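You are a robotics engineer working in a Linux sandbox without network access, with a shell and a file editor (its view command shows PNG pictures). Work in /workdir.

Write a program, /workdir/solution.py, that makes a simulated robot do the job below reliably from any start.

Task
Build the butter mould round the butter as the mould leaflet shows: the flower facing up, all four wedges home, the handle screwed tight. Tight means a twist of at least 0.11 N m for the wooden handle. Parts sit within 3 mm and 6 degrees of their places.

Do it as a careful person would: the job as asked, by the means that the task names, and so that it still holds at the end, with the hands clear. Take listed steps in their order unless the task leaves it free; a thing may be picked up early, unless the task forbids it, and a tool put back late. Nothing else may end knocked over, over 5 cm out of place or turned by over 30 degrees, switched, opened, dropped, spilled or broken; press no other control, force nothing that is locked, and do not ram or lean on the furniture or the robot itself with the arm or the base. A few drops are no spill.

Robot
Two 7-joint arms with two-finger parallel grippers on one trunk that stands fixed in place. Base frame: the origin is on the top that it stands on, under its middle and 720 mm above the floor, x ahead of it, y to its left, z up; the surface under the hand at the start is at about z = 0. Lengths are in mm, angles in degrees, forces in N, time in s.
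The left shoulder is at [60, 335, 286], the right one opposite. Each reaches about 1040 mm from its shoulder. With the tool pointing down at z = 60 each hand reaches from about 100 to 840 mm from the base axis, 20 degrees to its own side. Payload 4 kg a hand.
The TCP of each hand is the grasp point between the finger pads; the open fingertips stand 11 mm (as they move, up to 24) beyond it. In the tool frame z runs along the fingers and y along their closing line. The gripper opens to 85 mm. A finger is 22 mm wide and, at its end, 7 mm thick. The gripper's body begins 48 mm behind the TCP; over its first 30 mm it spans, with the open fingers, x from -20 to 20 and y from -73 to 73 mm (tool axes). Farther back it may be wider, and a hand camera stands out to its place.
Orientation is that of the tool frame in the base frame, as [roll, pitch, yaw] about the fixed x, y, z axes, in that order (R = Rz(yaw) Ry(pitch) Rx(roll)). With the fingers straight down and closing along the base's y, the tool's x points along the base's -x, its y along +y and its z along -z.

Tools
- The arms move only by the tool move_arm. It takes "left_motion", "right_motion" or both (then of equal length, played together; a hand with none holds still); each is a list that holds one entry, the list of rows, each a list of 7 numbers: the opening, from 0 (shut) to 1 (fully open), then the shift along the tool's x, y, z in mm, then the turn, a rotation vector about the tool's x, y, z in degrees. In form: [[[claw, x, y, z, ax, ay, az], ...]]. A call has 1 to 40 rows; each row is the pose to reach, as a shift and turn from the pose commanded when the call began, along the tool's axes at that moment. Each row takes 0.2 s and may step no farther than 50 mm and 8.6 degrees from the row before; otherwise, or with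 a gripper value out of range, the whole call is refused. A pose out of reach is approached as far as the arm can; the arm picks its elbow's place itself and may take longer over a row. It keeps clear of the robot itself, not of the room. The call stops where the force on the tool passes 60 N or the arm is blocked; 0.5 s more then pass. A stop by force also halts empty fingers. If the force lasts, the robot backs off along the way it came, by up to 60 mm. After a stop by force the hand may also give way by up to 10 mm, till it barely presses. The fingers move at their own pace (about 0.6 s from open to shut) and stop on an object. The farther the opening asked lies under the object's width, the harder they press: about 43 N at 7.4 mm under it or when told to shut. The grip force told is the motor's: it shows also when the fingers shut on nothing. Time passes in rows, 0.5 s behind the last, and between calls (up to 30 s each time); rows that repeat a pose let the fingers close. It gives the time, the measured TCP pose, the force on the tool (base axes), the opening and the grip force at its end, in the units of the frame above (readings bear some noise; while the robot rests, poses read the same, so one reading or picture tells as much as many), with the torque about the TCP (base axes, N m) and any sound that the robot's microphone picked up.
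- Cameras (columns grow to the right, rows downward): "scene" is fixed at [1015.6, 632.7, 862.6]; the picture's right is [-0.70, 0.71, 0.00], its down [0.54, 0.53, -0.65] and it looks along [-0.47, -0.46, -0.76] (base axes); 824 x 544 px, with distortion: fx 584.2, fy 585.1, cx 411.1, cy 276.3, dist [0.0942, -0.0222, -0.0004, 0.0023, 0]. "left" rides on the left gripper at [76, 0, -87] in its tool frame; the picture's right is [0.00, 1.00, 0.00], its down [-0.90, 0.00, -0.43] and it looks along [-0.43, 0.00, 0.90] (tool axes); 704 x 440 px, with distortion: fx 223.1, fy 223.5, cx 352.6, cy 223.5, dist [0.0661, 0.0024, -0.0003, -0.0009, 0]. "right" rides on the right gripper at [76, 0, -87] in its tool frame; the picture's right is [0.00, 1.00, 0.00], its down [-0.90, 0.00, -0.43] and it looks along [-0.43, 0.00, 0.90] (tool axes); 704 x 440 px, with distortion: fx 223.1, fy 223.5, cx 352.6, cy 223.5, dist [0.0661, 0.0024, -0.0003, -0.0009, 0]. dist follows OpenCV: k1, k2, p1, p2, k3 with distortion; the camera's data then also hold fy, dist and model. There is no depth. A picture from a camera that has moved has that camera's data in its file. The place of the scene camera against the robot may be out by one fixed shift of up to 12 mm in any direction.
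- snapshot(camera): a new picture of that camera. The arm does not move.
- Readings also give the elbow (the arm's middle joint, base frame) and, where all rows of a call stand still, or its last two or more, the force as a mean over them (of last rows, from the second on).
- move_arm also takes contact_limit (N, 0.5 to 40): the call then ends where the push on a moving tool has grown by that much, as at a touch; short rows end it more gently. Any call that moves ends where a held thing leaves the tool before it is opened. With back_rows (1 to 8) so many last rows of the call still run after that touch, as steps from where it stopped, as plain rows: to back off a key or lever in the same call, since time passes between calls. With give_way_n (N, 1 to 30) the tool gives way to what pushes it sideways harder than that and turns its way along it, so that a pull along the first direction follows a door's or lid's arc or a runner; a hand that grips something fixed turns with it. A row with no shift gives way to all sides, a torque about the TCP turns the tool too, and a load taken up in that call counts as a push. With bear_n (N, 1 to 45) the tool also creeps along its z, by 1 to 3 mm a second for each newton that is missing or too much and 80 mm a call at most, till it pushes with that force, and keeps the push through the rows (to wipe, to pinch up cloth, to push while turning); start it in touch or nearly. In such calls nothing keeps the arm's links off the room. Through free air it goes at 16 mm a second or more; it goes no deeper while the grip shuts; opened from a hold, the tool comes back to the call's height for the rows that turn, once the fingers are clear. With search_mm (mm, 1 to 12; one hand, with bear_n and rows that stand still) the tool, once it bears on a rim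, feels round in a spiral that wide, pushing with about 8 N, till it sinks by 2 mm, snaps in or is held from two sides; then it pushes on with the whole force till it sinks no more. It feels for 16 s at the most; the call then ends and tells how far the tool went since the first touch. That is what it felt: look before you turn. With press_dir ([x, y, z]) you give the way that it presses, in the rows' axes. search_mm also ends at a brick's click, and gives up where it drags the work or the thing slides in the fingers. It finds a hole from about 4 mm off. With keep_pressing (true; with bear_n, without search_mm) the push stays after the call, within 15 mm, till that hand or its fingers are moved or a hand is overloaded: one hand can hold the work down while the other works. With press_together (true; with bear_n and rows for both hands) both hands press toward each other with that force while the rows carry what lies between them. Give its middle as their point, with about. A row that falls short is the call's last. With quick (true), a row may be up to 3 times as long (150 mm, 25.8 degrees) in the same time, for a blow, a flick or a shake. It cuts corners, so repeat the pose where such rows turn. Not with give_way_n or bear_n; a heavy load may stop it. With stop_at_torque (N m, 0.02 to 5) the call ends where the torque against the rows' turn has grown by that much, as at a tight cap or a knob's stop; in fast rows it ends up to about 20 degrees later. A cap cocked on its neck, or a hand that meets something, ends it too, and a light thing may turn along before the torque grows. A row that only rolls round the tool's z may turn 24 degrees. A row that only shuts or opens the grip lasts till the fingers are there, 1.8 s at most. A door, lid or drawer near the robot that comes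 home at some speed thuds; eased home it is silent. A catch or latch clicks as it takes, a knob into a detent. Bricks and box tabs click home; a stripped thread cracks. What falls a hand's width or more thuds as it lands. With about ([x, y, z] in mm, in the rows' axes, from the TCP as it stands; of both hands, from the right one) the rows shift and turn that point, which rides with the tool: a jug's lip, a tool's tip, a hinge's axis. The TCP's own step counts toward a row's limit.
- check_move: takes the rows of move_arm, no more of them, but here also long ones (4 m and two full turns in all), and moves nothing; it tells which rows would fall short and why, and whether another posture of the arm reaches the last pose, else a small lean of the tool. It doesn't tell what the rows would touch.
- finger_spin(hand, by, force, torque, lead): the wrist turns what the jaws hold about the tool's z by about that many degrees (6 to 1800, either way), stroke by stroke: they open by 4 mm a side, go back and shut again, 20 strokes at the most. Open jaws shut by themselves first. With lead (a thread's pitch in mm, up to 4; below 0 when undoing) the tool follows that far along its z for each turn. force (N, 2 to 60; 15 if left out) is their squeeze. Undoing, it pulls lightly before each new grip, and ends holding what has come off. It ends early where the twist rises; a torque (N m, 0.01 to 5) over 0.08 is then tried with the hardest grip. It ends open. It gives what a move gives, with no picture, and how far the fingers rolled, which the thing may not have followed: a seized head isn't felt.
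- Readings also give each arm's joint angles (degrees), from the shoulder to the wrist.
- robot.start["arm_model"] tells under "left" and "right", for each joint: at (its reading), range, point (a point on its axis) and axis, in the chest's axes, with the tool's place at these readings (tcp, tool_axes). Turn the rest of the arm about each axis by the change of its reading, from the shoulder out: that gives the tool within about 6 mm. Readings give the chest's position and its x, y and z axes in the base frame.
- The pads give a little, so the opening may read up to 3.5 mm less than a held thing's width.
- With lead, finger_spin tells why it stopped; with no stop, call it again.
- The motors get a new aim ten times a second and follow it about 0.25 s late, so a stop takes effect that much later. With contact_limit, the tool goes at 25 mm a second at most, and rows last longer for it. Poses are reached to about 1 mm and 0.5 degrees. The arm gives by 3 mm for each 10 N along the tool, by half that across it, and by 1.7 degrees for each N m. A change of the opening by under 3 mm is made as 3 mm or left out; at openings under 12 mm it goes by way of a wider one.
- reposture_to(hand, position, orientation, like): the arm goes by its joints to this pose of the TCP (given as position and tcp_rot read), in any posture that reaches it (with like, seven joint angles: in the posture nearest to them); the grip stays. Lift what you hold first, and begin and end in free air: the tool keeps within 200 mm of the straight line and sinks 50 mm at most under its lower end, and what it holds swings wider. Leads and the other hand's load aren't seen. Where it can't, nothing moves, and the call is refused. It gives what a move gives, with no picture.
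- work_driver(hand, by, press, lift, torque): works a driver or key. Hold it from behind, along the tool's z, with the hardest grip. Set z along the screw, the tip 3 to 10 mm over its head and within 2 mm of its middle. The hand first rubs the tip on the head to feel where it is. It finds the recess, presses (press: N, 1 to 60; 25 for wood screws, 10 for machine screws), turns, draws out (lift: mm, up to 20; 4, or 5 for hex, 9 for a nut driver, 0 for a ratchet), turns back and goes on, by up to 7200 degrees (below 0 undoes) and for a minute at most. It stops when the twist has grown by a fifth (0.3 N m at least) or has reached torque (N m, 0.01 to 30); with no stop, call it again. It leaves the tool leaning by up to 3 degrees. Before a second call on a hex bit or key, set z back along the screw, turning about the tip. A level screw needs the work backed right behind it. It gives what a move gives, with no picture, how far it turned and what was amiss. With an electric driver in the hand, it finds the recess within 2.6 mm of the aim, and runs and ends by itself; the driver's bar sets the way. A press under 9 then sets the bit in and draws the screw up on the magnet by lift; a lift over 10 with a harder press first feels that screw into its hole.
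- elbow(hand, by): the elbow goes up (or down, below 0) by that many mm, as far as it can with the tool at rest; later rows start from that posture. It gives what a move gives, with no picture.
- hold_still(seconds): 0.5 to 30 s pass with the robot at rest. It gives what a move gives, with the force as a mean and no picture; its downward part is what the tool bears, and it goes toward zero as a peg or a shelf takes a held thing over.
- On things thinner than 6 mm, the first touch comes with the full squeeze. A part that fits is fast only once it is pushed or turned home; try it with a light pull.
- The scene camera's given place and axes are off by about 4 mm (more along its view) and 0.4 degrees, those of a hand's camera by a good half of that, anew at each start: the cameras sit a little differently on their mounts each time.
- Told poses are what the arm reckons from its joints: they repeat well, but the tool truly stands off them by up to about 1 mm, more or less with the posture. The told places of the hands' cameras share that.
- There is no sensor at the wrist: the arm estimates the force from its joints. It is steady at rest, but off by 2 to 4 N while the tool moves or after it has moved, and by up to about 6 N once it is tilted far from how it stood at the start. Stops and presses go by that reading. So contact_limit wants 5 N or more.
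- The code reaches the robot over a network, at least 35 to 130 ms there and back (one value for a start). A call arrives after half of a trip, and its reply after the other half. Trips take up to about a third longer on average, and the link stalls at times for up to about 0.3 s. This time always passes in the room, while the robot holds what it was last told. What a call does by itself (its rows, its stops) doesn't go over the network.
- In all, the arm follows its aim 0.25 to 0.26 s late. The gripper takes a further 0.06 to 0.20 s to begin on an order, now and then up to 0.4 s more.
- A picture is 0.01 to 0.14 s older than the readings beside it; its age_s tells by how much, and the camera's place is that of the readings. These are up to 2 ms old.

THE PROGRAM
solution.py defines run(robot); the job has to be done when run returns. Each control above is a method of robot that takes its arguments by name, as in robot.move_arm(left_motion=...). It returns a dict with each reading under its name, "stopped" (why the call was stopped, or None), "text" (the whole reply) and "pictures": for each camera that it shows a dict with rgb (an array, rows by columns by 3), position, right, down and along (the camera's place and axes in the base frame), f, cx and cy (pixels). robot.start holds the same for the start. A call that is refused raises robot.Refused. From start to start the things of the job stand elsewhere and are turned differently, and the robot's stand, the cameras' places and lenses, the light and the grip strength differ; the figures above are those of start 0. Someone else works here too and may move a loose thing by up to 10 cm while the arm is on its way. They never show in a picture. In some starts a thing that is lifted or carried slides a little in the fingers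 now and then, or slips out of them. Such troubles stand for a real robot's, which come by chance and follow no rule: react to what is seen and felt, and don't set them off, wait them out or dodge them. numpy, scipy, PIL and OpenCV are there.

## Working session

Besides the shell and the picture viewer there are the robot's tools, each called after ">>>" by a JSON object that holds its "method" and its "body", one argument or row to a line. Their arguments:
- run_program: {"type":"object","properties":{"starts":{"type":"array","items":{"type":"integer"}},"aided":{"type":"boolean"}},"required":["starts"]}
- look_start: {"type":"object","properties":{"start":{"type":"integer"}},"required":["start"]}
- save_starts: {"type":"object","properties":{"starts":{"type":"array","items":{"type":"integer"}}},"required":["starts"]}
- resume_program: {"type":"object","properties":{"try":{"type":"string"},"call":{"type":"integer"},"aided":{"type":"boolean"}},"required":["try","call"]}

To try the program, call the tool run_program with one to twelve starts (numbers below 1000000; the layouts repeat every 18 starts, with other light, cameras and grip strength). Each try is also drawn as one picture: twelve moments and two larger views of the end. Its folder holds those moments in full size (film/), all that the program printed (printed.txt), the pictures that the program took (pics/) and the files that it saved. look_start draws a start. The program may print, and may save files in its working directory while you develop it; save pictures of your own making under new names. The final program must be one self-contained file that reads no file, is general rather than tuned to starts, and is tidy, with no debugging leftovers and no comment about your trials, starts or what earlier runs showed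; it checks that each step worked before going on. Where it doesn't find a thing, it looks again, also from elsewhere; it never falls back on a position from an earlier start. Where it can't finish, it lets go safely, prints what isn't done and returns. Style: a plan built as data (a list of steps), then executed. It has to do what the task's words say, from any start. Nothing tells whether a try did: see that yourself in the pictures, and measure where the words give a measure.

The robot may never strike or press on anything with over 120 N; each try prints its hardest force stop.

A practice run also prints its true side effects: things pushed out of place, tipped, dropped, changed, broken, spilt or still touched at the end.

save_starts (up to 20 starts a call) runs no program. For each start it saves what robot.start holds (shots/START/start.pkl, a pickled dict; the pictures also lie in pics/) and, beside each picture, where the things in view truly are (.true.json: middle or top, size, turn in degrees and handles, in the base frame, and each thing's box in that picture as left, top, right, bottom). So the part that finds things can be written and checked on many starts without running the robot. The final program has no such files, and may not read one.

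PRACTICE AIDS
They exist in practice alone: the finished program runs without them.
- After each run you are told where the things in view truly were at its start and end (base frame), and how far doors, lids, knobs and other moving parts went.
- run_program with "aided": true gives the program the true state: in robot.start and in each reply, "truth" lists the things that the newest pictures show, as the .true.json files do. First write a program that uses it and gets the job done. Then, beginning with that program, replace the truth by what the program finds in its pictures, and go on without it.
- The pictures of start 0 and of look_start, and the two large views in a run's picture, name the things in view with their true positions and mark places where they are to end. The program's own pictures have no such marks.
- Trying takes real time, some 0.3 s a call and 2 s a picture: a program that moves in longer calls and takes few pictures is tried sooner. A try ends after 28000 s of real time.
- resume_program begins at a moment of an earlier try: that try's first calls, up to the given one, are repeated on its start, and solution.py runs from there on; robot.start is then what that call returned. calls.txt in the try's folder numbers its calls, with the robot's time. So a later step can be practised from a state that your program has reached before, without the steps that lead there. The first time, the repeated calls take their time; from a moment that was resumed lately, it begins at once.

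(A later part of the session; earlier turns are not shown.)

```bash
cd /workdir; cat parts/d_bench.py
```

```text
# ---------------------------------------------------------------- what stands where

WORK_AREA = ((200, 760), (-260, 760))
HANDY_AREA = ((340, 720), (-180, 700))
HANDY_SPOT = (490, 530)

# How far a thing may be off a pose found for it, along and about upright axes.
FLAT = (4, 4, 0.001, 0.001, 0.001, 4)
STANDING = (4, 4, 0.5, 0.1, 0.1, 4)
LEANING = (4, 4, 3, 6, 6, 6)
SHOVE = (13, 13, 0, 0, 0, 12)

# Postures as roll, pitch and yaw; the yaw lays the axis of the next quarter turn toward upright along x.
UPRIGHT, ON_END, ON_FACE, ON_EDGE = (0, 0, 0), (0, -90, 90), (90, 0, 0), (90, 0, 90)
LYING = (0, 86, 90)


@dataclass
class Habit:
    """What is known of a kind of thing before looking."""
    number: int = 1
    levels: tuple = (0,)                        # heights at which it is laid out
    fallen: dict = field(default_factory=dict)  # other postures, with their quarter turns from upright
    posture: tuple = UPRIGHT                    # as it is laid out
    sure: float = 0.48                          # the share of its edges that must be met
    spread: tuple = STANDING
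    scan: tuple = (6, 6, 0, 0, 0, 8)             # how far a first guess may be off
    turns: tuple = (0,)
    yaws: float = 90

    @property
    def postures(self):
        return {UPRIGHT: 0, **self.fallen}


HABITS = {
    "base": Habit(spread=FLAT),
    "end": Habit(2, (10,), {ON_FACE: 1, (180, 0, 0): 2}),
    "side": Habit(2, (10,), {ON_END: 1, ON_EDGE: 2}),
    "butter": Habit(1, (10,), {ON_END: 1, ON_EDGE: 2}),
    "plate": Habit(1, (0, 10), {ON_END: 1, ON_EDGE: 2, (180, 0, 90): 2}, spread=LEANING),
    "lid": Habit(1, (10,), {ON_END: 1, ON_FACE: 1, (130, 0, 0): 2, (180, 31, 90): 2}),
    "wedge": Habit(4, (12,), {ON_END: 1, ON_FACE: 1, (180, 0, 0): 2}, sure=0.3, scan=(5, 5, 0, 0, 0, 30)),
    "handle": Habit(1, (0, 10), {LYING: 1}, LYING, sure=0.45, spread=LEANING, turns=(0, 180)),
    "board": Habit(sure=0.35, spread=FLAT),
    "rack": Habit(sure=0.35, spread=FLAT, turns=(0, 180)),
    "leaflet": Habit(sure=0.3, spread=FLAT, scan=(3, 40, 0, 0, 0, 1), yaws=30),
}
LOADS = {"board": ("end", "side"), "rack": ("butter",)}
NESTING = [{"wedge", "rack"}, {"wedge", "end"}, {"end", "base"}, {"side", "end"}, {"handle", "lid"}]
LOCKED_BY = {"end": "side", "plate": "butter", "butter": "side", "side": "wedge", "lid": "handle"}


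@dataclass(eq=False)
class Thing:
    kind: str
    pose: np.ndarray
    seated: object = None       # the step that has fitted it
    misses: int = 0             # how often the fingers have failed to take it since it was last moved

    @property
    def shape(self):
        return SHAPES[self.kind]

    @property
    def habit(self):
        return HABITS[self.kind]

    @property
    def middle(self):
        return carry(self.pose, self.shape.middle)

    @property
    def posture(self):
        def folded(up):
            return np.r_[abs(up[:2]), up[2]]
        return min(self.habit.postures, key=lambda turn: norm(folded(frame(0, 0, 0, *turn)[2, :3]) - folded(self.pose[2, :3])))

    def coincides_with(self, other):
        corners = carry(inv(other.pose) @ self.pose, self.shape.corners)
        return self.kind == other.kind and abs(other.shape.distance(corners)).max() < 4

    def move_to(self, pose):
        """Takes this pose; that of the round handle is rolled about its axis so that its y lies level."""
        if self.kind == "handle":
            axis = pose[:3, 2]
            level = unit(np.cross(UP, axis) if abs(axis[2]) < 0.9 else np.cross(axis, [1, 0, 0]))
            pose = pose.copy()
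            pose[:3, :2] = np.c_[np.cross(level, axis), level]
        self.pose = pose


def leans(*angles):
    """All tilts, in steps of 13 degrees about two level axes, of which the larger is one of these angles."""
    return [frame(roll=roll, pitch=pitch) for roll, pitch in itertools.product(range(-39, 40, 13), repeat=2)
            if max(abs(roll), abs(pitch)) in angles]


def around(point, reach):
    return [(c - reach, c + reach) for c in point[:2]]


def is_within(point, area):
    return all(low < c < high for c, (low, high) in zip(point, area))


def nearest_views(views, point):
    return sorted(views, key=lambda view: norm(view.camera[:3, 3] - point))[:4]


def gap(shape, pose, other, place):
    """About how far two shapes are apart; below 0 they overlap."""
    there = inv(place) @ pose
    rough = other.distance(carry(there, shape.middle[None]))[0] - shape.radius
    if rough > 40:
        return rough
    return min(other.distance(carry(there, shape.points)).min(),
               shape.distance(carry(inv(there), other.points)).min())


def levelled(shape, pose):
    """The tilt of a pose, and the pose turned about the shape's middle until one of its axes stands upright."""
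    axis = pose[:3, abs(pose[2, :3]).argmax()]
    axis = axis * np.sign(axis[2])
    tilt, middle = angle_between(axis, UP), carry(pose, shape.middle)
    return tilt, from_change(np.r_[middle, tilt * unit(np.cross(axis, UP))]) @ frame(*-middle) @ pose


class Bench:
    """The things on the table, as far as they have been seen."""

    def __init__(self):
        self.things, self.table_colour = [], None
        self.lost = [Thing(kind, frame(*HANDY_SPOT)) for kind, habit in HABITS.items() for _ in range(habit.number)]

    def of_kind(self, *kinds):
        return [thing for thing in self.things if thing.kind in kinds]

    def solids(self, *left_out):
        return [(thing.shape, thing.pose) for thing in self.things if thing not in left_out]

    def clearance(self, shape, pose, *left_out):
        return min([gap(shape, pose, *solid) for solid in self.solids(*left_out)], default=np.inf)

    def ground(self, places, *left_out):
        """The height of the highest surface at each of these places."""
        starts, heights = np.c_[places[:, :2], np.full(len(places), 300.0)], np.zeros(len(places))
        for shape, pose in self.solids(*left_out):
            share = shape.entry(carry(inv(pose), starts), np.tile(-300 * pose[2, :3], (len(starts), 1)))
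            heights = np.maximum(heights, 300 * (1 - share))
        return heights

    def crowding(self, thing, pose):
        """How much stands round a thing at this pose, or how unevenly it rests; what is near and high counts the most."""
        middle, ways = carry(pose, thing.shape.middle), ring(1, 0, 16)
        reaches = ((carry(pose, thing.shape.corners) - middle) @ ways.T).max(0) + np.c_[[0, 8, 20, 35, 55, 75]]
        heights = self.ground((middle + reaches[..., None] * ways).reshape(-1, 3), thing).reshape(reaches.shape)
        heights -= self.ground(middle[None], thing)
        return abs(heights[0]).mean() + (heights - 0.6 * (reaches - reaches[0])).clip(0).mean(1).sum()

    def place(self, thing, pose):
        """Notes where a thing is; the fitted parts go with the base."""
        if thing.kind == "base":
            for part in self.things:
                if part.seated:
                    part.pose = pose @ inv(thing.pose) @ part.pose
        thing.move_to(pose)
        if thing in self.lost:
            self.lost.remove(thing)
            self.things.append(thing)

    def lose(self, thing):
        if thing in self.things:
            self.things.remove(thing)
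            self.lost.append(thing)
            thing.seated = None

    def is_locked(self, thing):
        """Whether a fitted part is hidden or held in its place by a later one."""
        return thing.seated and any(other.seated for other in self.of_kind(LOCKED_BY.get(thing.kind)))

    def refit(self, thing, views, scan=None):
        """The best fit of a thing to these views, from where it is thought to be; a wrong colour lowers its quality."""
        shape, others, spread = thing.shape, self.solids(thing), thing.habit.spread
        if levelled(shape, thing.pose)[0] < 0.5 and spread != LEANING or spread == FLAT:
            found = fit(shape, thing.pose, spread, views, others, scan=scan)
        else:
            found = fit(shape, thing.pose, LEANING, views, others, scan=scan)
            tilt, level = levelled(shape, found.pose)
            if tilt < 3.5 and thing.posture != LYING:
                flat = fit(shape, level, STANDING, views, others)
                found = flat if flat.quality > found.quality - 0.04 else found
        found.quality *= min(1, 0.5 + 2 * colour_match(shape, found.pose, views, self.table_colour))
        return found

    def guesses(self, chart, kind, rests, hints=(), scans=()):
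        """The likeliest fits of a thing that rests in one of these ways, or lies near one of the hints."""
        shape, habit = SHAPES[kind], HABITS[kind]
        yaws = np.arange(-habit.yaws, habit.yaws, min(12, np.degrees(2 * chart.cell / shape.radius)))
        sectors = list(itertools.product(rests, np.array_split(yaws, 4 if kind == "wedge" else 1)))
        peaks = [peak for sector in sectors for peak in chart.candidates(*sector, max(5, 80 // len(sectors)))]
        screened = []
        for pose in [*hints, *(pose for _, pose in sorted(peaks, key=lambda peak: -peak[0])[:200])]:
            views = nearest_views(chart.views, carry(pose, shape.middle))
            for limits in (habit.scan, *scans):
                pivot = upright_pivot(shape, pose)
                merit, moved = sweep(shape, pose, pivot, limits, views, ())
                pose = moved @ inv(pivot) @ pose
            screened.append((merit, Thing(kind, pose), views))
        best = sorted(screened[len(hints):], key=lambda entry: -entry[0])[:8 + 5 * habit.number + len(rests) // 8]
        return [(kind, self.refit(thing, views)) for _, thing, views in screened[:len(hints)] + best]

    def has_room_for(self, thing):
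        for other in self.things:
            nested = ({thing.kind, other.kind} in NESTING and min(thing.pose[2, 2], other.pose[2, 2]) > 0.8
                      and (other.seated or not (thing.habit.fallen and other.habit.fallen)))
            if not nested and (gap(thing.shape, thing.pose, other.shape, other.pose) < -3
                               or other.kind == thing.kind and norm(other.middle - thing.middle) < 9):
                return False
        return carry(thing.pose, thing.shape.corners)[:, 2].min() > -4

    def is_afloat(self, shape, pose):
        return min(self.clearance(shape, pose), carry(pose, shape.corners)[:, 2].min()) > 4

    def admit(self, guesses):
        """Takes good guesses for lost things, those that explain the most edges first."""
        for kind, found in sorted(guesses, key=lambda guess: -guess[1].count * (guess[1].quality - HABITS[guess[0]].sure)):
            thing = next((thing for thing in self.lost if thing.kind == kind), None)
            if thing and found.quality > thing.habit.sure and self.has_room_for(Thing(kind, found.pose)):
                self.place(thing, found.pose)
                trace("found", thing, found)

    def lost_kinds(self):
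        return list(dict.fromkeys(thing.kind for thing in self.lost))

    def take_stock(self, views):
        """Searches for all that is missing as it is laid out: everywhere, and then round what stands on each board."""
        def search(kinds, area):
            guesses = []
            for kind in (kind for kind in self.lost_kinds() if kind in kinds):
                shape, habit = SHAPES[kind], HABITS[kind]
                rests = [frame(z=level, yaw=turn) @ resting(shape, *habit.posture) for level in habit.levels for turn in habit.turns]
                guesses += self.guesses(Map(shape, views, area, self.table_colour), kind, rests)
            self.admit(guesses)

        parts = HABITS.keys() - LOADS.keys()
        search(parts, WORK_AREA)
        for board, load in LOADS.items():
            for kinds, reach in ((parts, 130), ([board], 38)):
                if places := [thing.middle for thing in self.of_kind(*load)]:
                    search(kinds, around((np.min(places, 0) + np.max(places, 0)) / 2, reach))

    def suspects(self, views, area, hints, depth):
        """Things as they may lie in an area: level on what is known, then leaning or piled up, then leaning steeply."""
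        grid = np.array(list(itertools.product(*(np.arange(low, high, 5.0) for low, high in area))))
        heights, cells = np.unique((self.ground(grid, *self.of_kind("leaflet")) / 5).round() * 5, return_counts=True)
        levels = {0, 10, *heights[(cells > 40) & (heights < 100)]}
        stages = [[*itertools.product(levels, leans(0))],
                  [*itertools.product(levels, leans(13, 26)), *itertools.product(range(18, 100, 8), leans(0))],
                  [*itertools.product(levels, leans(39))]]
        charts, named = {kind: Map(SHAPES[kind], views, area, self.table_colour) for kind in hints}, []
        for stage, kind in itertools.product(stages[:depth], hints):
            shape, habit = SHAPES[kind], HABITS[kind]
            if not habit.fallen:
                rests = [frame(yaw=turn) @ resting(shape) for turn in habit.turns]
                self.admit(self.guesses(charts[kind], kind, rests) if stage is stages[0] else [])
                continue
            rests = [frame(z=level, yaw=turn) @ resting(shape, *posture, lean) for level, lean in stage
                     for posture in habit.postures for turn in ((0, 180) if posture[1] or posture[0] % 180 else (0,))]
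            guesses = self.guesses(charts[kind], kind, rests, hints[kind], ((0, 0, 7, 7, 7, 0), (3, 3, 0, 0, 0, 3)))
            ranked = sorted(((found.quality - 0.12 * self.is_afloat(shape, found.pose), Thing(kind, found.pose))
                             for _, found in guesses), key=lambda entry: -entry[0])
            fresh = (thing for merit, thing in ranked if merit > (0.5 if stage is stages[0] else 0.38)
                     and self.has_room_for(thing) and not any(thing.coincides_with(other) for other in named))
            for thing in itertools.islice(fresh, 2):
                named.append(thing)
                yield thing

    def review(self, views, area):
        """Checks the things in an area against new views."""
        for thing in sorted(self.things, key=lambda thing: thing.kind != "base"):
            if is_within(thing.middle, area) and not self.is_locked(thing):
                close = nearest_views(views, thing.middle)
                found = unless_beaten(self.refit(thing, close), self.refit(thing, close, SHOVE), 0.15)
                trace("review", thing, found)
                if found.quality > thing.habit.sure:
                    if not thing.seated or norm(carry(found.pose, thing.shape.middle) - thing.middle) > 3:
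                        thing.seated = None
                        self.place(thing, found.pose)
                elif found.quality < 0.7 * thing.habit.sure and found.count > 25:
                    self.lose(thing)

    def in_the_way(self, thing, solids):
        """The highest loose part that lies on a thing or reaches into these solids; the butter may be taken out again."""
        parts = [other for other in self.things if other is not thing and other.habit.fallen
                 and (not other.seated or other.kind == "butter" and thing.kind == "end")]
        lying = [other for other in parts if other.middle[2] > thing.middle[2] + 4
                 and gap(thing.shape, thing.pose, other.shape, other.pose) < 1.5
                 or any(gap(*solid, other.shape, other.pose) < 0 for solid in solids)]
        return max(lying, key=lambda other: other.middle[2], default=None)

    def free_holes(self, wedge, rest):
        """A wedge stands only in a hole of the rail."""
        for rack, hole, yaw in itertools.product(self.of_kind("rack"), RAIL_HOLES[::-1], range(0, 360, 30)):
            place = carry(rack.pose, np.array([*hole, 12]))
            pose = frame(*place, yaw=yaw) @ rest
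            if self.clearance(wedge.shape, pose, wedge, rack) > 15:
                yield pose

    def free_places(self, thing, rest):
        """Poses in which a thing could rest this way on a level surface with room round it, the handiest first."""
        if thing.kind == "wedge" and rest[2, 2] > 0.9:
            yield from self.free_holes(thing, rest)
            return
        places = itertools.product(range(380, 661, 35), range(-100, 701, 35))
        places = sorted(places, key=lambda place: 0.5 * norm(place - thing.middle[:2]) + norm(np.subtract(place, HANDY_SPOT)))
        for room, place, yaw in itertools.product((33, 12), places, (0, 180, 90, 270)):
            pose = frame(*place, yaw=yaw + bearing(place - SHOULDER[:2])) @ rest
            footing = np.vstack([carry(pose, thing.shape.corners), pose[:3, 3]])
            under = self.ground(footing + 6 * unit(footing - footing.mean(0)), thing)
            if under.max() < min(13, under.min() + 2) and self.clearance(thing.shape, raised(pose, under[0] + room + 2), thing) > room:
                yield raised(pose, under[0])
```

```bash
cd /workdir; cat parts/f_work.py
```

```text
# ---------------------------------------------------------------- handling the parts

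FAST, STEADY, SLOW, CREEP = 38.0, 22.0, 5.0, 1.5       # mm a row

# Places of the hand to look from: x, y, z and heading over the table, or round a spot.
SURVEY = [(480, 580, 230, 90), (500, 380, 230, 90), (510, 170, 230, 90), (510, -30, 220, 90),
          (510, -60, 200, 0), (560, 200, 220, 0), (580, 480, 220, 0), (400, 560, 230, 0)]
ROUND_THE_BASE = [(0, 0, 200, 0), (0, 0, 135, 90), (0, 0, 135, 0), (0, 0, 135, -90)]
ROUND_A_SPOT = [(20, 60, 170, 90), (-30, 60, 170, 0), (30, -40, 170, 0), (-30, -50, 170, -90)]
SHIFTS = [(0, 0), (45, 50), (-40, -45), (-35, 50), (45, -45)]
NUDGES = [(0, 0), (0.8, 0.4), (-0.5, -0.4)]
SOFT_SQUEEZE = 1.45         # the farthest under the butter's width that the fingers are asked to shut
LEAST_CHANGE = 2.25         # of the opening, that is still made (as 3 mm)
TWIST, PITCH, STROKE = 0.16, 2, 155     # for the handle: N m, mm a turn and degrees at a time
MOST_SURVEYS, MOST_SETBACKS = 7, 24


class Worker:
    def __init__(self, robot, plan):
        self.hand, self.bench, self.plan = Hand(robot), Bench(), plan
        self.base = next(thing for thing in self.bench.lost if thing.kind == "base")
        self.held = self.grip = self.taken_from = None      # grip is the held thing's pose in the tool's frame
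        self.surveys = self.setbacks = self.fruitless = 0

    # ---- getting about

    def clearance(self, tool, opening, floor=0.0):
        solids = [(gripper_shape(round(opening)), tool)] + ([(self.held.shape, tool @ self.grip)] if self.held else [])
        return min(min(self.bench.clearance(shape, pose, self.held), carry(pose, shape.corners)[:, 2].min() - floor)
                   for shape, pose in solids)

    def go(self, *legs, touch=None):
        """Moves the hand and what it holds; with touch it ends at a push of so many N. Returns whether it got there."""
        hand, thing, width = self.hand, self.held, self.hand.width
        arrived = hand.move(*legs, **({"contact_limit": touch} if touch else {}))
        if thing:
            thing.pose = hand.pose @ self.grip
            if hand.width < width - 3 or not hand.holds_something():
                raise Setback(f"the {thing.kind} has slipped", thing)
        if not (arrived or touch or "left the tool" in hand.stopped):
            raise Setback(f"the arm was {hand.stopped}", thing)
        return arrived

    def bring(self, *legs, touch=None):
        """Like go, with poses of the held thing."""
        return self.go(*((pose @ inv(self.grip), stride) for pose, stride in legs), touch=touch)

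    def travel(self, goal):
        """Goes up, across and down to the goal by the lowest way that is clear; the hand turns while it hangs plumb."""
        hand = self.hand
        for _ in range(3):
            start, opening = hand.aim, max(hand.width, hand.opening)
            floor = 30 * (norm(start[:2, 3] - goal[:2, 3]) > 90)
            for height in np.arange(min(start[2, 3], goal[2, 3]), 420, 8):
                across = [raised(pose, max(0, height - pose[2, 3])) for pose in (start, goal)]
                if abs(wrist_angle(start) - wrist_angle(goal)) > 15:
                    across[1:1] = map(plumb, list(across))
                poses = [across[0], *(pose for ends in itertools.pairwise(across) for pose in between(*ends, 25))]
                if all(self.clearance(pose, opening, floor) > 14 for pose in poses[::-1]):
                    break
            stops = [pose for pose, after in itertools.pairwise([*across, goal])
                     if min(norm(change_between(pose, other)) for other in (start, after)) > 3] + [goal]
            if self.go(*((pose, STEADY if self.held else FAST) for pose in stops)):
                return

    def look_from(self, pose):
        while self.clearance(pose, self.hand.opening) < 15:
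            pose = raised(pose, 8)
        self.travel(pose)
        self.hand.raise_elbow()
        return self.hand.look()

    def look_round(self, places, x=0.0, y=0.0):
        return [self.look_from(frame(x, y) @ downward(*place)) for place in places]

    # ---- finding things

    def survey(self):
        """Looks over the whole table for what is missing, each time from other places and more thoroughly."""
        hand, bench = self.hand, self.bench
        hand.opening = FULL_OPENING
        views = self.look_round(SURVEY, *SHIFTS[self.surveys % len(SHIFTS)])
        self.surveys += 1
        if bench.table_colour is None:
            views += self.calibrate(views)
        bench.take_stock(views)
        if self.surveys > 1:
            self.search(views, WORK_AREA, 1 + (self.surveys > 4))

    def calibrate(self, views):
        """Finds the base, and from close views of it how the camera sits on the hand; returns one of those views."""
        hand, shape = self.hand, self.base.shape
        colour = np.median(np.vstack([hues(view.image[::8, ::8])[view.free[::8, ::8] > 0.9] for view in views]), 0)
        for _, pose in Map(shape, views, WORK_AREA, colour).candidates(resting(shape), np.arange(-90, 90, 2), 3):
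            close = self.look_round(ROUND_THE_BASE, *pose[:2, 3])
            found, error = calibrate(pose, close)
            trace("calibrated", found, change_between(np.eye(4), error))
            if found.quality > 0.6:
                hand.camera_error, self.bench.table_colour = error, colour
                self.bench.place(self.base, found.pose)
                for view in views:
                    view.camera = told_camera(view.picture) @ error
                return close[-1:]
        raise Setback("the base has not been found")

    def search(self, views, area, depth=3):
        """Searches pictures for the things that were lost in an area; a find is believed only after a closer look."""
        bench = self.bench
        while lost := [thing for thing in bench.lost if is_within(thing.middle, area)]:
            hints = {thing.kind: [self.seat_of(step) for step in self.open_steps() if step.kind == thing.kind] for thing in lost}
            for thing in lost:
                hints[thing.kind].append(thing.pose)
            if not any(self.believe(suspect, views) for suspect in bench.suspects(views, area, hints, depth)):
                self.fruitless += depth > 1
                return
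            self.fruitless = 0

    def believe(self, suspect, views):
        """Looks closely at a suspect, adds those views to the others, and takes it for a lost thing if they bear it out."""
        bench, height = self.bench, carry(suspect.pose, suspect.shape.corners)[:, 2].max() + 55
        place = np.clip(suspect.middle[:2], *np.transpose(HANDY_AREA))
        close = [self.look_from(downward(*place, height, heading) @ frame(-25, heading / 5)) for heading in (-90, 0, 90)]
        views += close
        found = bench.refit(suspect, close, (2, 2, 2, 0, 0, 0))
        trace("suspect", suspect, found, close)
        count = len(bench.lost)
        if found.quality > max(0.44, 0.55 - 0.02 * self.fruitless):
            bench.admit([(suspect.kind, found)])
        return len(bench.lost) < count

    def look_again(self, spot, doubtful=None):
        """Looks round a spot, checks what stands there and searches it for what has gone."""
        bench, area = self.bench, around(spot, 140)
        self.hand.opening = FULL_OPENING
        place = np.clip(spot[:2], *np.transpose(HANDY_AREA)) + 0.4 * np.array(SHIFTS[self.setbacks % len(SHIFTS)])
        views = self.look_round(ROUND_A_SPOT, *place)
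        bench.lose(doubtful)
        self.search(views, area, 1)
        bench.review(views, area)
        self.search(views, area)

    # ---- picking up and putting down

    def fetch(self, thing, step, aside=False):
        """Picks a part up to fit it, or only sets it aside; one that lies fallen is first set upright in the open."""
        for _ in range(8):
            plan = thing.misses < 2 and self.approach(thing, step, aside)
            if not plan:
                self.draw_out(thing)
                continue
            (grip, place, is_seat), self.taken_from = plan, thing.pose
            thing.misses, thing.seated = thing.misses + 1, None
            self.grasp(thing, grip)
            thing.misses = 0
            self.lift()
            if is_seat:
                self.grip = self.grip @ inv(place) @ self.seat_of(step)
                return
            self.set_down(place)
            if aside:
                return
        raise Setback(f"the {thing.kind} could not be set upright", thing)

    def clear_the_way(self, thing, step):
        """Sets aside what has fallen onto a part or onto its seat."""
        seat, grip = self.seat_of(step), USUAL_GRIPS[thing.kind][0]
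        solids = [(thing.shape, raised(seat, height)) for height in (2, 30)] + [(gripper_shape(round(grip.width)), seat @ grip.tool)]
        for _ in range(4):
            if other := self.bench.in_the_way(thing, solids):
                self.fetch(other, step, aside=True)

    def approach(self, thing, step, aside):
        """Plans a grip and brings the fingers before the thing, looking at it from two places."""
        for _ in range(3):
            plan = GripPlanner(self.bench, thing, self.seat_of(step)).plan(aside)
            if not plan:
                return None
            grip = plan[0]
            tool, self.hand.opening = thing.pose @ grip.tool, grip.opening
            back = frame(z=carry(inv(grip.tool), thing.shape.corners)[:, 2].min() - fingertip(grip.width) - 20)
            beside = downward(*thing.middle[:2], (tool @ back)[2, 3] + 25, heading_of(tool)) @ frame(-55, 35)
            views = [self.look_from(beside), self.look_from(tool @ back)]
            found = self.bench.refit(thing, views, SHOVE)
            trace("inspect", thing, found, views)
            if found.quality + found.latest < 0.95:
                raise Setback(f"the {thing.kind} is not where it was", thing)
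            self.bench.place(thing, found.pose)
            if norm(change_between(tool, thing.pose @ grip.tool) / [4, 4, 4, 8, 8, 8]) < 1:
                break
        self.go((thing.pose @ grip.tool @ back, STEADY))
        return plan

    def draw_out(self, thing):
        """Presses the shut fingers lightly on a thing that they cannot take, and slides it to where it lies freer."""
        hand, thing.misses = self.hand, 0
        start, end = GripPlanner(self.bench, thing).drag()
        hand.opening = 0
        self.travel(raised(start, 30))
        if thing.kind == "butter":
            self.go((raised(start, 5), SLOW), (raised(start, -1.2), 1), touch=5)
        elif not self.go((raised(start, 5), SLOW), (raised(start, -4), 1), touch=6):
            self.go((raised(hand.aim, -3), 1))
        self.go((raised(end, hand.aim[2, 3] - end[2, 3]), 4), touch=14)
        thing.pose = frame(*(hand.pose - start)[:2, 3]) @ thing.pose
        self.go((raised(hand.aim, 30), 15))
        self.look_again(thing.middle, thing)
        if thing in self.bench.lost:
            raise Setback(f"the {thing.kind} is not where it was")

    def grasp(self, thing, grip):
        """Goes in along the fingers and shuts them."""
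        hand, tool, width = self.hand, thing.pose @ grip.tool, grip.width
        self.go((tool, SLOW), touch=8)
        if norm(change_between(tool, hand.pose)) > 4.5:
            raise Setback(f"the fingers did not get to the {thing.kind}", thing)
        if thing.kind == "butter":
            width = self.shut_softly(width)
        else:
            hand.set_opening(0)
        if not (hand.holds_something() and -4 < hand.width - width < 2):
            raise Setback(f"the fingers missed the {thing.kind}", thing)
        self.held = thing
        self.grip = inv(tool @ from_change(change_between(tool, hand.pose) * [1, 0, 1, 0, 1, 0])) @ thing.pose

    def shut_softly(self, width):
        """Squares the butter between the fingers; then they make their least step from just off its faces,
        anew till they hold with about 2 N. Returns the width that they have met."""
        hand = self.hand
        hand.set_opening(width + 0.3)
        for attempt in range(14):
            hand.set_opening(width + 5 + 0.37 * attempt % 1)
            hand.set_opening(width + 0.8 - 0.1 * (attempt % 3))
            hand.set_opening(max(hand.width - LEAST_CHANGE, width - SOFT_SQUEEZE))
            squeeze = hand.felt_squeeze()
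            trace("soft", hand.width, squeeze)
            if squeeze > 1.9 - 0.05 * attempt:
                break
            if hand.width < width - 0.9:
                width -= 0.1 if squeeze > 0.6 else 0.8
        return width

    def lift(self):
        """Raises the held thing; one that has fallen under something is first drawn out sideways."""
        start, opening = self.hand.aim, self.hand.width
        least = min(self.clearance(start, opening), 0) - 2

        def is_open(free):
            return all(self.clearance(pose, opening) > least for pose in between(start, free, 6) + between(free, raised(free, 48), 8))

        if self.held.posture != self.held.habit.posture and not is_open(start):
            ways = (frame(*shift) @ start for reach in (15, 30, 50) for shift in ring(reach, 2, 8))
            self.go((next(filter(is_open, ways), start), SLOW))
        self.go((raised(self.hand.aim, 14), 8))

    def set_down(self, pose, hover=42):
        """Lowers the held thing till it rests; if something is in the way, it goes back where it came from."""
        thing = self.held
        for pose in (pose, self.taken_from):
            self.travel(raised(pose, hover) @ inv(self.grip))
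            view, depth = self.hand.look(), 0
            self.see_held(view)
            if thing.kind == "wedge" and pose[2, 2] > 0.9:
                pose, depth = self.see_rack(view) @ pose, 30
            self.bring((raised(pose, depth + 4), SLOW), (raised(pose, depth - 4), CREEP), (raised(pose, -4), 3), touch=6)
            if thing.middle[2] < carry(pose, thing.shape.middle)[2] + 6 + depth / 2:
                break
        self.let_go()
        thing.move_to(pose)

    def let_go(self, room=14, back=40):
        hand, self.held = self.hand, None
        hand.set_opening(hand.width + room)
        self.go((hand.aim @ frame(z=-back), 15))

    def free_the_hand(self):
        """Puts down what is held, in the open or where it came from, and draws the fingers back."""
        hand, thing = self.hand, self.held
        hand.send(np.zeros((2, 6)))
        if thing and hand.holds_something() and self.taken_from is not None:
            rest = min((resting(thing.shape, *thing.posture) @ turn for turn in (np.eye(4), HALF_TURN)),
                       key=lambda rest: norm(rest[2, :3] - thing.pose[2, :3]))
            places = itertools.islice(self.bench.free_places(thing, rest), 12)
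            self.set_down(min(places, key=lambda place: strain(place @ inv(self.grip)), default=self.taken_from), 100)
        else:
            self.let_go(8 * (hand.squeeze > 0.7))

    # ---- looking at the work

    def see_held(self, view):
        """Updates how the held thing sits in the fingers, as it may have slid; returns whether it was made out."""
        thing, pose = self.held, view.tool @ self.grip
        pivot, others = view.tool @ frame(z=fingertip(self.hand.width) - 10), self.bench.solids(thing)
        found = fit(thing.shape, pose, (0.5, 0.3, 0.6, 0.2, 0.3, 0.4), [view], others, pivot)
        slid = fit(thing.shape, pose, (3, 0.5, 3, 0.5, 3, 2), [view], others, pivot, (8, 0, 13, 0, 12, 0))
        trace("held", thing, found, [view], slid.quality, change_between(pivot, slid.pose @ inv(pose) @ pivot))
        found = unless_beaten(found, slid, 0.06)
        if found.quality > 0.4:
            self.grip, thing.pose = inv(view.tool) @ found.pose, found.pose
        return found.quality > 0.4

    def see_mould(self, view, kind=None):
        """Updates the place of the base with all that is fitted, and then those of the fitted parts of one kind."""
        bench, base = self.bench, self.base
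        fitted = [thing for thing in bench.things if thing.seated]
        mould = base.shape.joined_by([(thing.shape, inv(base.pose) @ thing.pose) for thing in fitted])
        found = fit(mould, base.pose, (2, 2, 0.2, 0.03, 0.03, 1), [view], bench.solids(base, *fitted), scan=(12, 12, 0, 0, 0, 5))
        trace("base", base, found, [view])
        if found.quality < 0.33:
            raise Setback("the base is not where it was", base)
        bench.place(base, found.pose)
        for thing in bench.of_kind(kind):
            if thing.seated:
                found = fit(thing.shape, thing.pose, (0.3, 0.3, 0.1, 0.1, 0.1, 0.3), [view], bench.solids(thing))
                trace("base:host", thing, found, [view], change_between(thing.pose, found.pose))
                if found.quality > 0.55:
                    thing.pose = found.pose

    def see_rack(self, view):
        """Updates the place of the rack; returns how it has moved."""
        rack, = self.bench.of_kind("rack")
        before, found = rack.pose, self.bench.refit(rack, [view], (4, 4, 0, 0, 0, 2))
        trace("rack", rack, found, [view])
        rack.pose = found.pose if found.quality > rack.habit.sure else before
        return rack.pose @ inv(before)

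    def seat_of(self, step):
        """Where a part belongs; it shares the play of the ends in their slots, or that of the lid."""
        seat = self.base.pose @ step.seat
        hosts = [thing for thing in self.bench.of_kind(step.host) if thing.seated]
        weights = np.array([1 / norm(host.middle[:2] - seat[:2, 3]).clip(1) ** 4 for host in hosts])
        for host, weight in zip(hosts, weights / weights.sum()):
            seat[:2, 3] += weight * (host.pose - self.base.pose @ host.seated.seat)[:2, 3]
        return seat

    def is_near_seat(self, thing, step, limits=(3, 3, 3)):
        """Whether a part is within limits of its seat, along the seat's axes, and turned by under 6 degrees."""
        there = inv(self.seat_of(step)) @ thing.pose
        square = thing.kind == "handle" or abs(there[0, 1]) < 0.1
        return (abs(there[:3, 3]) < limits).all() and there[2, 2] > 0.995 and square

    def line_up(self, step, far, near):
        """Brings the held part before its seat, looking from the far place and then from the near one."""
        self.travel(self.seat_of(step) @ far @ inv(self.grip))
        for _ in range(4):
            view = self.hand.look()
            if not self.see_held(view):
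                raise Setback(f"the {step.name} does not sit in the fingers as it should", self.held)
            self.see_mould(view, step.host)
            goal = self.seat_of(step) @ near
            if norm(change_between(goal, self.held.pose)) < 2:
                break
            self.bring((goal, SLOW), touch=8)
        return self.seat_of(step)

    def confirm(self, thing, step):
        """Looks whether a part sits in its seat, from a second and a third place if one does not tell."""
        seat, views = self.seat_of(step), []
        heading, thing.pose = np.clip(heading_of(self.hand.aim), -100, 100), seat
        for shift in ((-45, 35), (-30, -45), (10, 10)):
            height = carry(seat, thing.shape.corners)[:, 2].max() + 40
            views.append(self.look_from(downward(*seat[:2, 3], height, heading) @ frame(*shift)))
            self.see_mould(views[-1])
            seat, others = self.seat_of(step), self.bench.solids(thing)
            found = fit(thing.shape, seat, (2, 2, 1.5, 1, 1, 2), views, others)
            trace("confirm", thing, found, views, change_between(seat, found.pose))
            if found.quality > max(thing.habit.sure, 0.55 - 0.05 * len(views)) and self.is_near_seat(Thing(thing.kind, found.pose), step):
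                thing.pose, thing.seated = fit(thing.shape, seat, (0.5, 0.5, 0.1, 0.05, 0.05, 0.5), views, others).pose, step
                return
        raise Setback(f"the {step.name} does not sit in its place", thing)

    # ---- the ways in which parts are fitted

    def sink(self, step):
        """Lowers the held part into its seat, feeling for anything in its way."""
        for nudge in NUDGES:
            seat = self.line_up(step, frame(z=step.entry + 28), frame(z=step.entry + 4)) @ frame(*nudge)
            self.bring((raised(seat, step.entry + 2), 2), (raised(seat, step.entry - 4), CREEP),
                       (raised(seat, min(step.entry - 4, 3)), np.clip(step.entry / 8, CREEP, SLOW)),
                       (raised(seat, -1), CREEP), touch=6)
            trace("down", change_between(seat, self.held.pose))
            if self.held.pose[2, 3] - seat[2, 3] < step.play[2] - 1:
                return
            self.bring((raised(seat, step.entry + 8), SLOW))
        raise Setback(f"the {step.name} does not go into its place")

    def release(self, thing, step):
        if self.held:
            self.let_go()

    def let_settle(self, floor):
        """Lets the held part stand level on the floor that it touches, and takes it again."""
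        hand, thing, width = self.hand, self.held, self.hand.width
        hand.set_opening(width + 5)
        hand.set_opening(0)
        if abs(hand.width - width) > 2:
            raise Setback(f"the {thing.kind} has slipped", thing)
        level = frame(*thing.pose[:2, 3], floor, yaw=bearing(thing.pose[:, 0]))
        found = fit(thing.shape, level, (1, 0.3, 0.02, 0.02, 0.02, 0.3), [hand.look()], self.bench.solids(thing))
        trace("settled", thing, found, change_between(level, found.pose))
        self.grip, thing.pose = inv(hand.pose) @ found.pose, found.pose

    def hang_on_tenons(self, step):
        """Stands the held side on the base and slides it onto the tenons, as far as the fingers leave room."""
        out = np.sign(step.seat[0, 3])
        for along, up in NUDGES:
            seat = self.line_up(step, frame(y=out * 52, z=18), frame(y=out * 44, z=4))
            self.bring((seat @ frame(y=out * 44, z=-4), CREEP), touch=5)
            trace("touched", change_between(seat, self.held.pose))
            self.let_settle(seat[2, 3])
            self.bring(*((seat @ frame(along, out * distance, 0.7 + up), stride)
                         for distance, stride in ((41, CREEP), (33, CREEP), (20, 3))), touch=9)
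            trace("slid", change_between(seat, self.held.pose))
            if abs(change_between(seat, self.held.pose)[1]) < 29:
                return self.let_go(7, 32)
            self.bring((seat @ frame(y=out * 46, z=0.7), SLOW))
        raise Setback(f"the {step.name} does not go onto the tenons")

    def push_home(self, side, step):
        """Takes a side by its top edge and pushes it against the ends."""
        out, seat = np.sign(step.seat[0, 3]), self.seat_of(step)
        side.pose = seat @ frame(y=(inv(seat) @ side.pose)[1, 3])
        self.hand.opening, self.taken_from = SIDE_TOP_GRIP.opening, None
        self.see_mould(self.look_from(raised(side.pose @ SIDE_TOP_GRIP.tool, 36)), step.host)
        seat = self.seat_of(step)
        self.grasp(side, SIDE_TOP_GRIP)
        for push in (6, 9, 12):
            self.bring((seat @ frame(y=-out * 0.7, z=0.4), 2.5), touch=push)
            trace("home", change_between(seat, side.pose))
            if out * change_between(seat, side.pose)[1] < 1:
                break
        self.let_go(7, 30)

    def screw_tight(self, handle, step):
        """Turns the handle down, each stroke from the middle of the mould; at a second attempt it is loosened first."""
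        hand, grip, again = self.hand, USUAL_GRIPS["handle"][0], not self.held
        middle = (self.seat_of(step) + self.base.pose @ step.seat)[:2, 3] / 2
        tool = downward(*middle, (handle.pose @ grip.tool if again else hand.pose)[2, 3], 60)
        self.held = None
        hand.set_opening(grip.width + 12)
        if again:
            self.travel(raised(tool @ frame(yaw=STROKE), 48))
            self.go((tool @ frame(yaw=STROKE), SLOW), touch=8)
            hand.spin(-STROKE, lead=-PITCH)
            hand.set_opening(grip.width + 12)
        for stroke in range(12):
            self.go((raised(tool, -PITCH * stroke * STROKE / 360), SLOW))
            hand.spin(STROKE, lead=PITCH, torque=TWIST)
            trace("spun", hand.stopped, hand.pose)
            if "twist" in (hand.stopped or ""):
                return self.let_go(6, 45)
        raise Setback("the handle does not get tight", handle)

    def close_up(self, handle, step):
        """Pushes the sides, which the twist has spread, back against the ends with the shut fingers."""
        handle.pose, self.hand.opening = self.seat_of(step), 0
        for out in (1, -1):
            before, against = (self.base.pose @ downward(out * x, 0, 84 + fingertip(0)) for x in (62, 54.3))
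            self.travel(raised(before, 25))
            self.go((before, SLOW), (against, CREEP), touch=8)
            self.go((before, SLOW), (raised(before, 25), 15))

    # ---- working through the plan

    def open_steps(self):
        return [step for step in self.plan if not any(thing.seated is step for thing in self.bench.things)]

    def part_for(self, step):
        """The loose part that is to go in next; the table is surveyed while something is missing."""
        bench = self.bench
        for _ in range(2):
            needed = {"base", step.kind} & set(bench.lost_kinds())
            if bench.lost and self.surveys < (MOST_SURVEYS if needed else 2):
                self.survey()
        loose = [thing for thing in bench.of_kind(step.kind) if not thing.seated]
        for thing in bench.lost:
            if thing is self.base or thing.kind == step.kind and not loose:
                raise Setback(f"the {thing.kind} has not been found", thing)
        return min(loose, key=lambda thing: norm(thing.middle - self.seat_of(step)[:3, 3]))

    def perform(self, step):
        thing = self.part_for(step)
        if not self.is_near_seat(thing, step, step.play):
            self.clear_the_way(thing, step)
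            self.fetch(thing, step)
            step.begin(self, step)
        for finish in step.finish:
            finish(self, thing, step)
        self.confirm(thing, step)
        if not self.open_steps():
            self.look_again(self.base.middle)

    def recover(self, setback):
        """Frees the hand, and looks again at what a setback has put in doubt."""
        doubtful, spot = setback.thing, self.hand.pose[:3, 3]
        self.free_the_hand()
        self.look_again(doubtful.middle if doubtful else spot, doubtful)

    def withdraw(self):
        """Puts down whatever is held and takes the hand away from the work."""
        try:
            if self.held:
                self.free_the_hand()
            self.travel(downward(480, 430, 280))
        except Setback as setback:
            print(f"Setback: {setback}.")
            self.hand.set_opening(FULL_OPENING)
```

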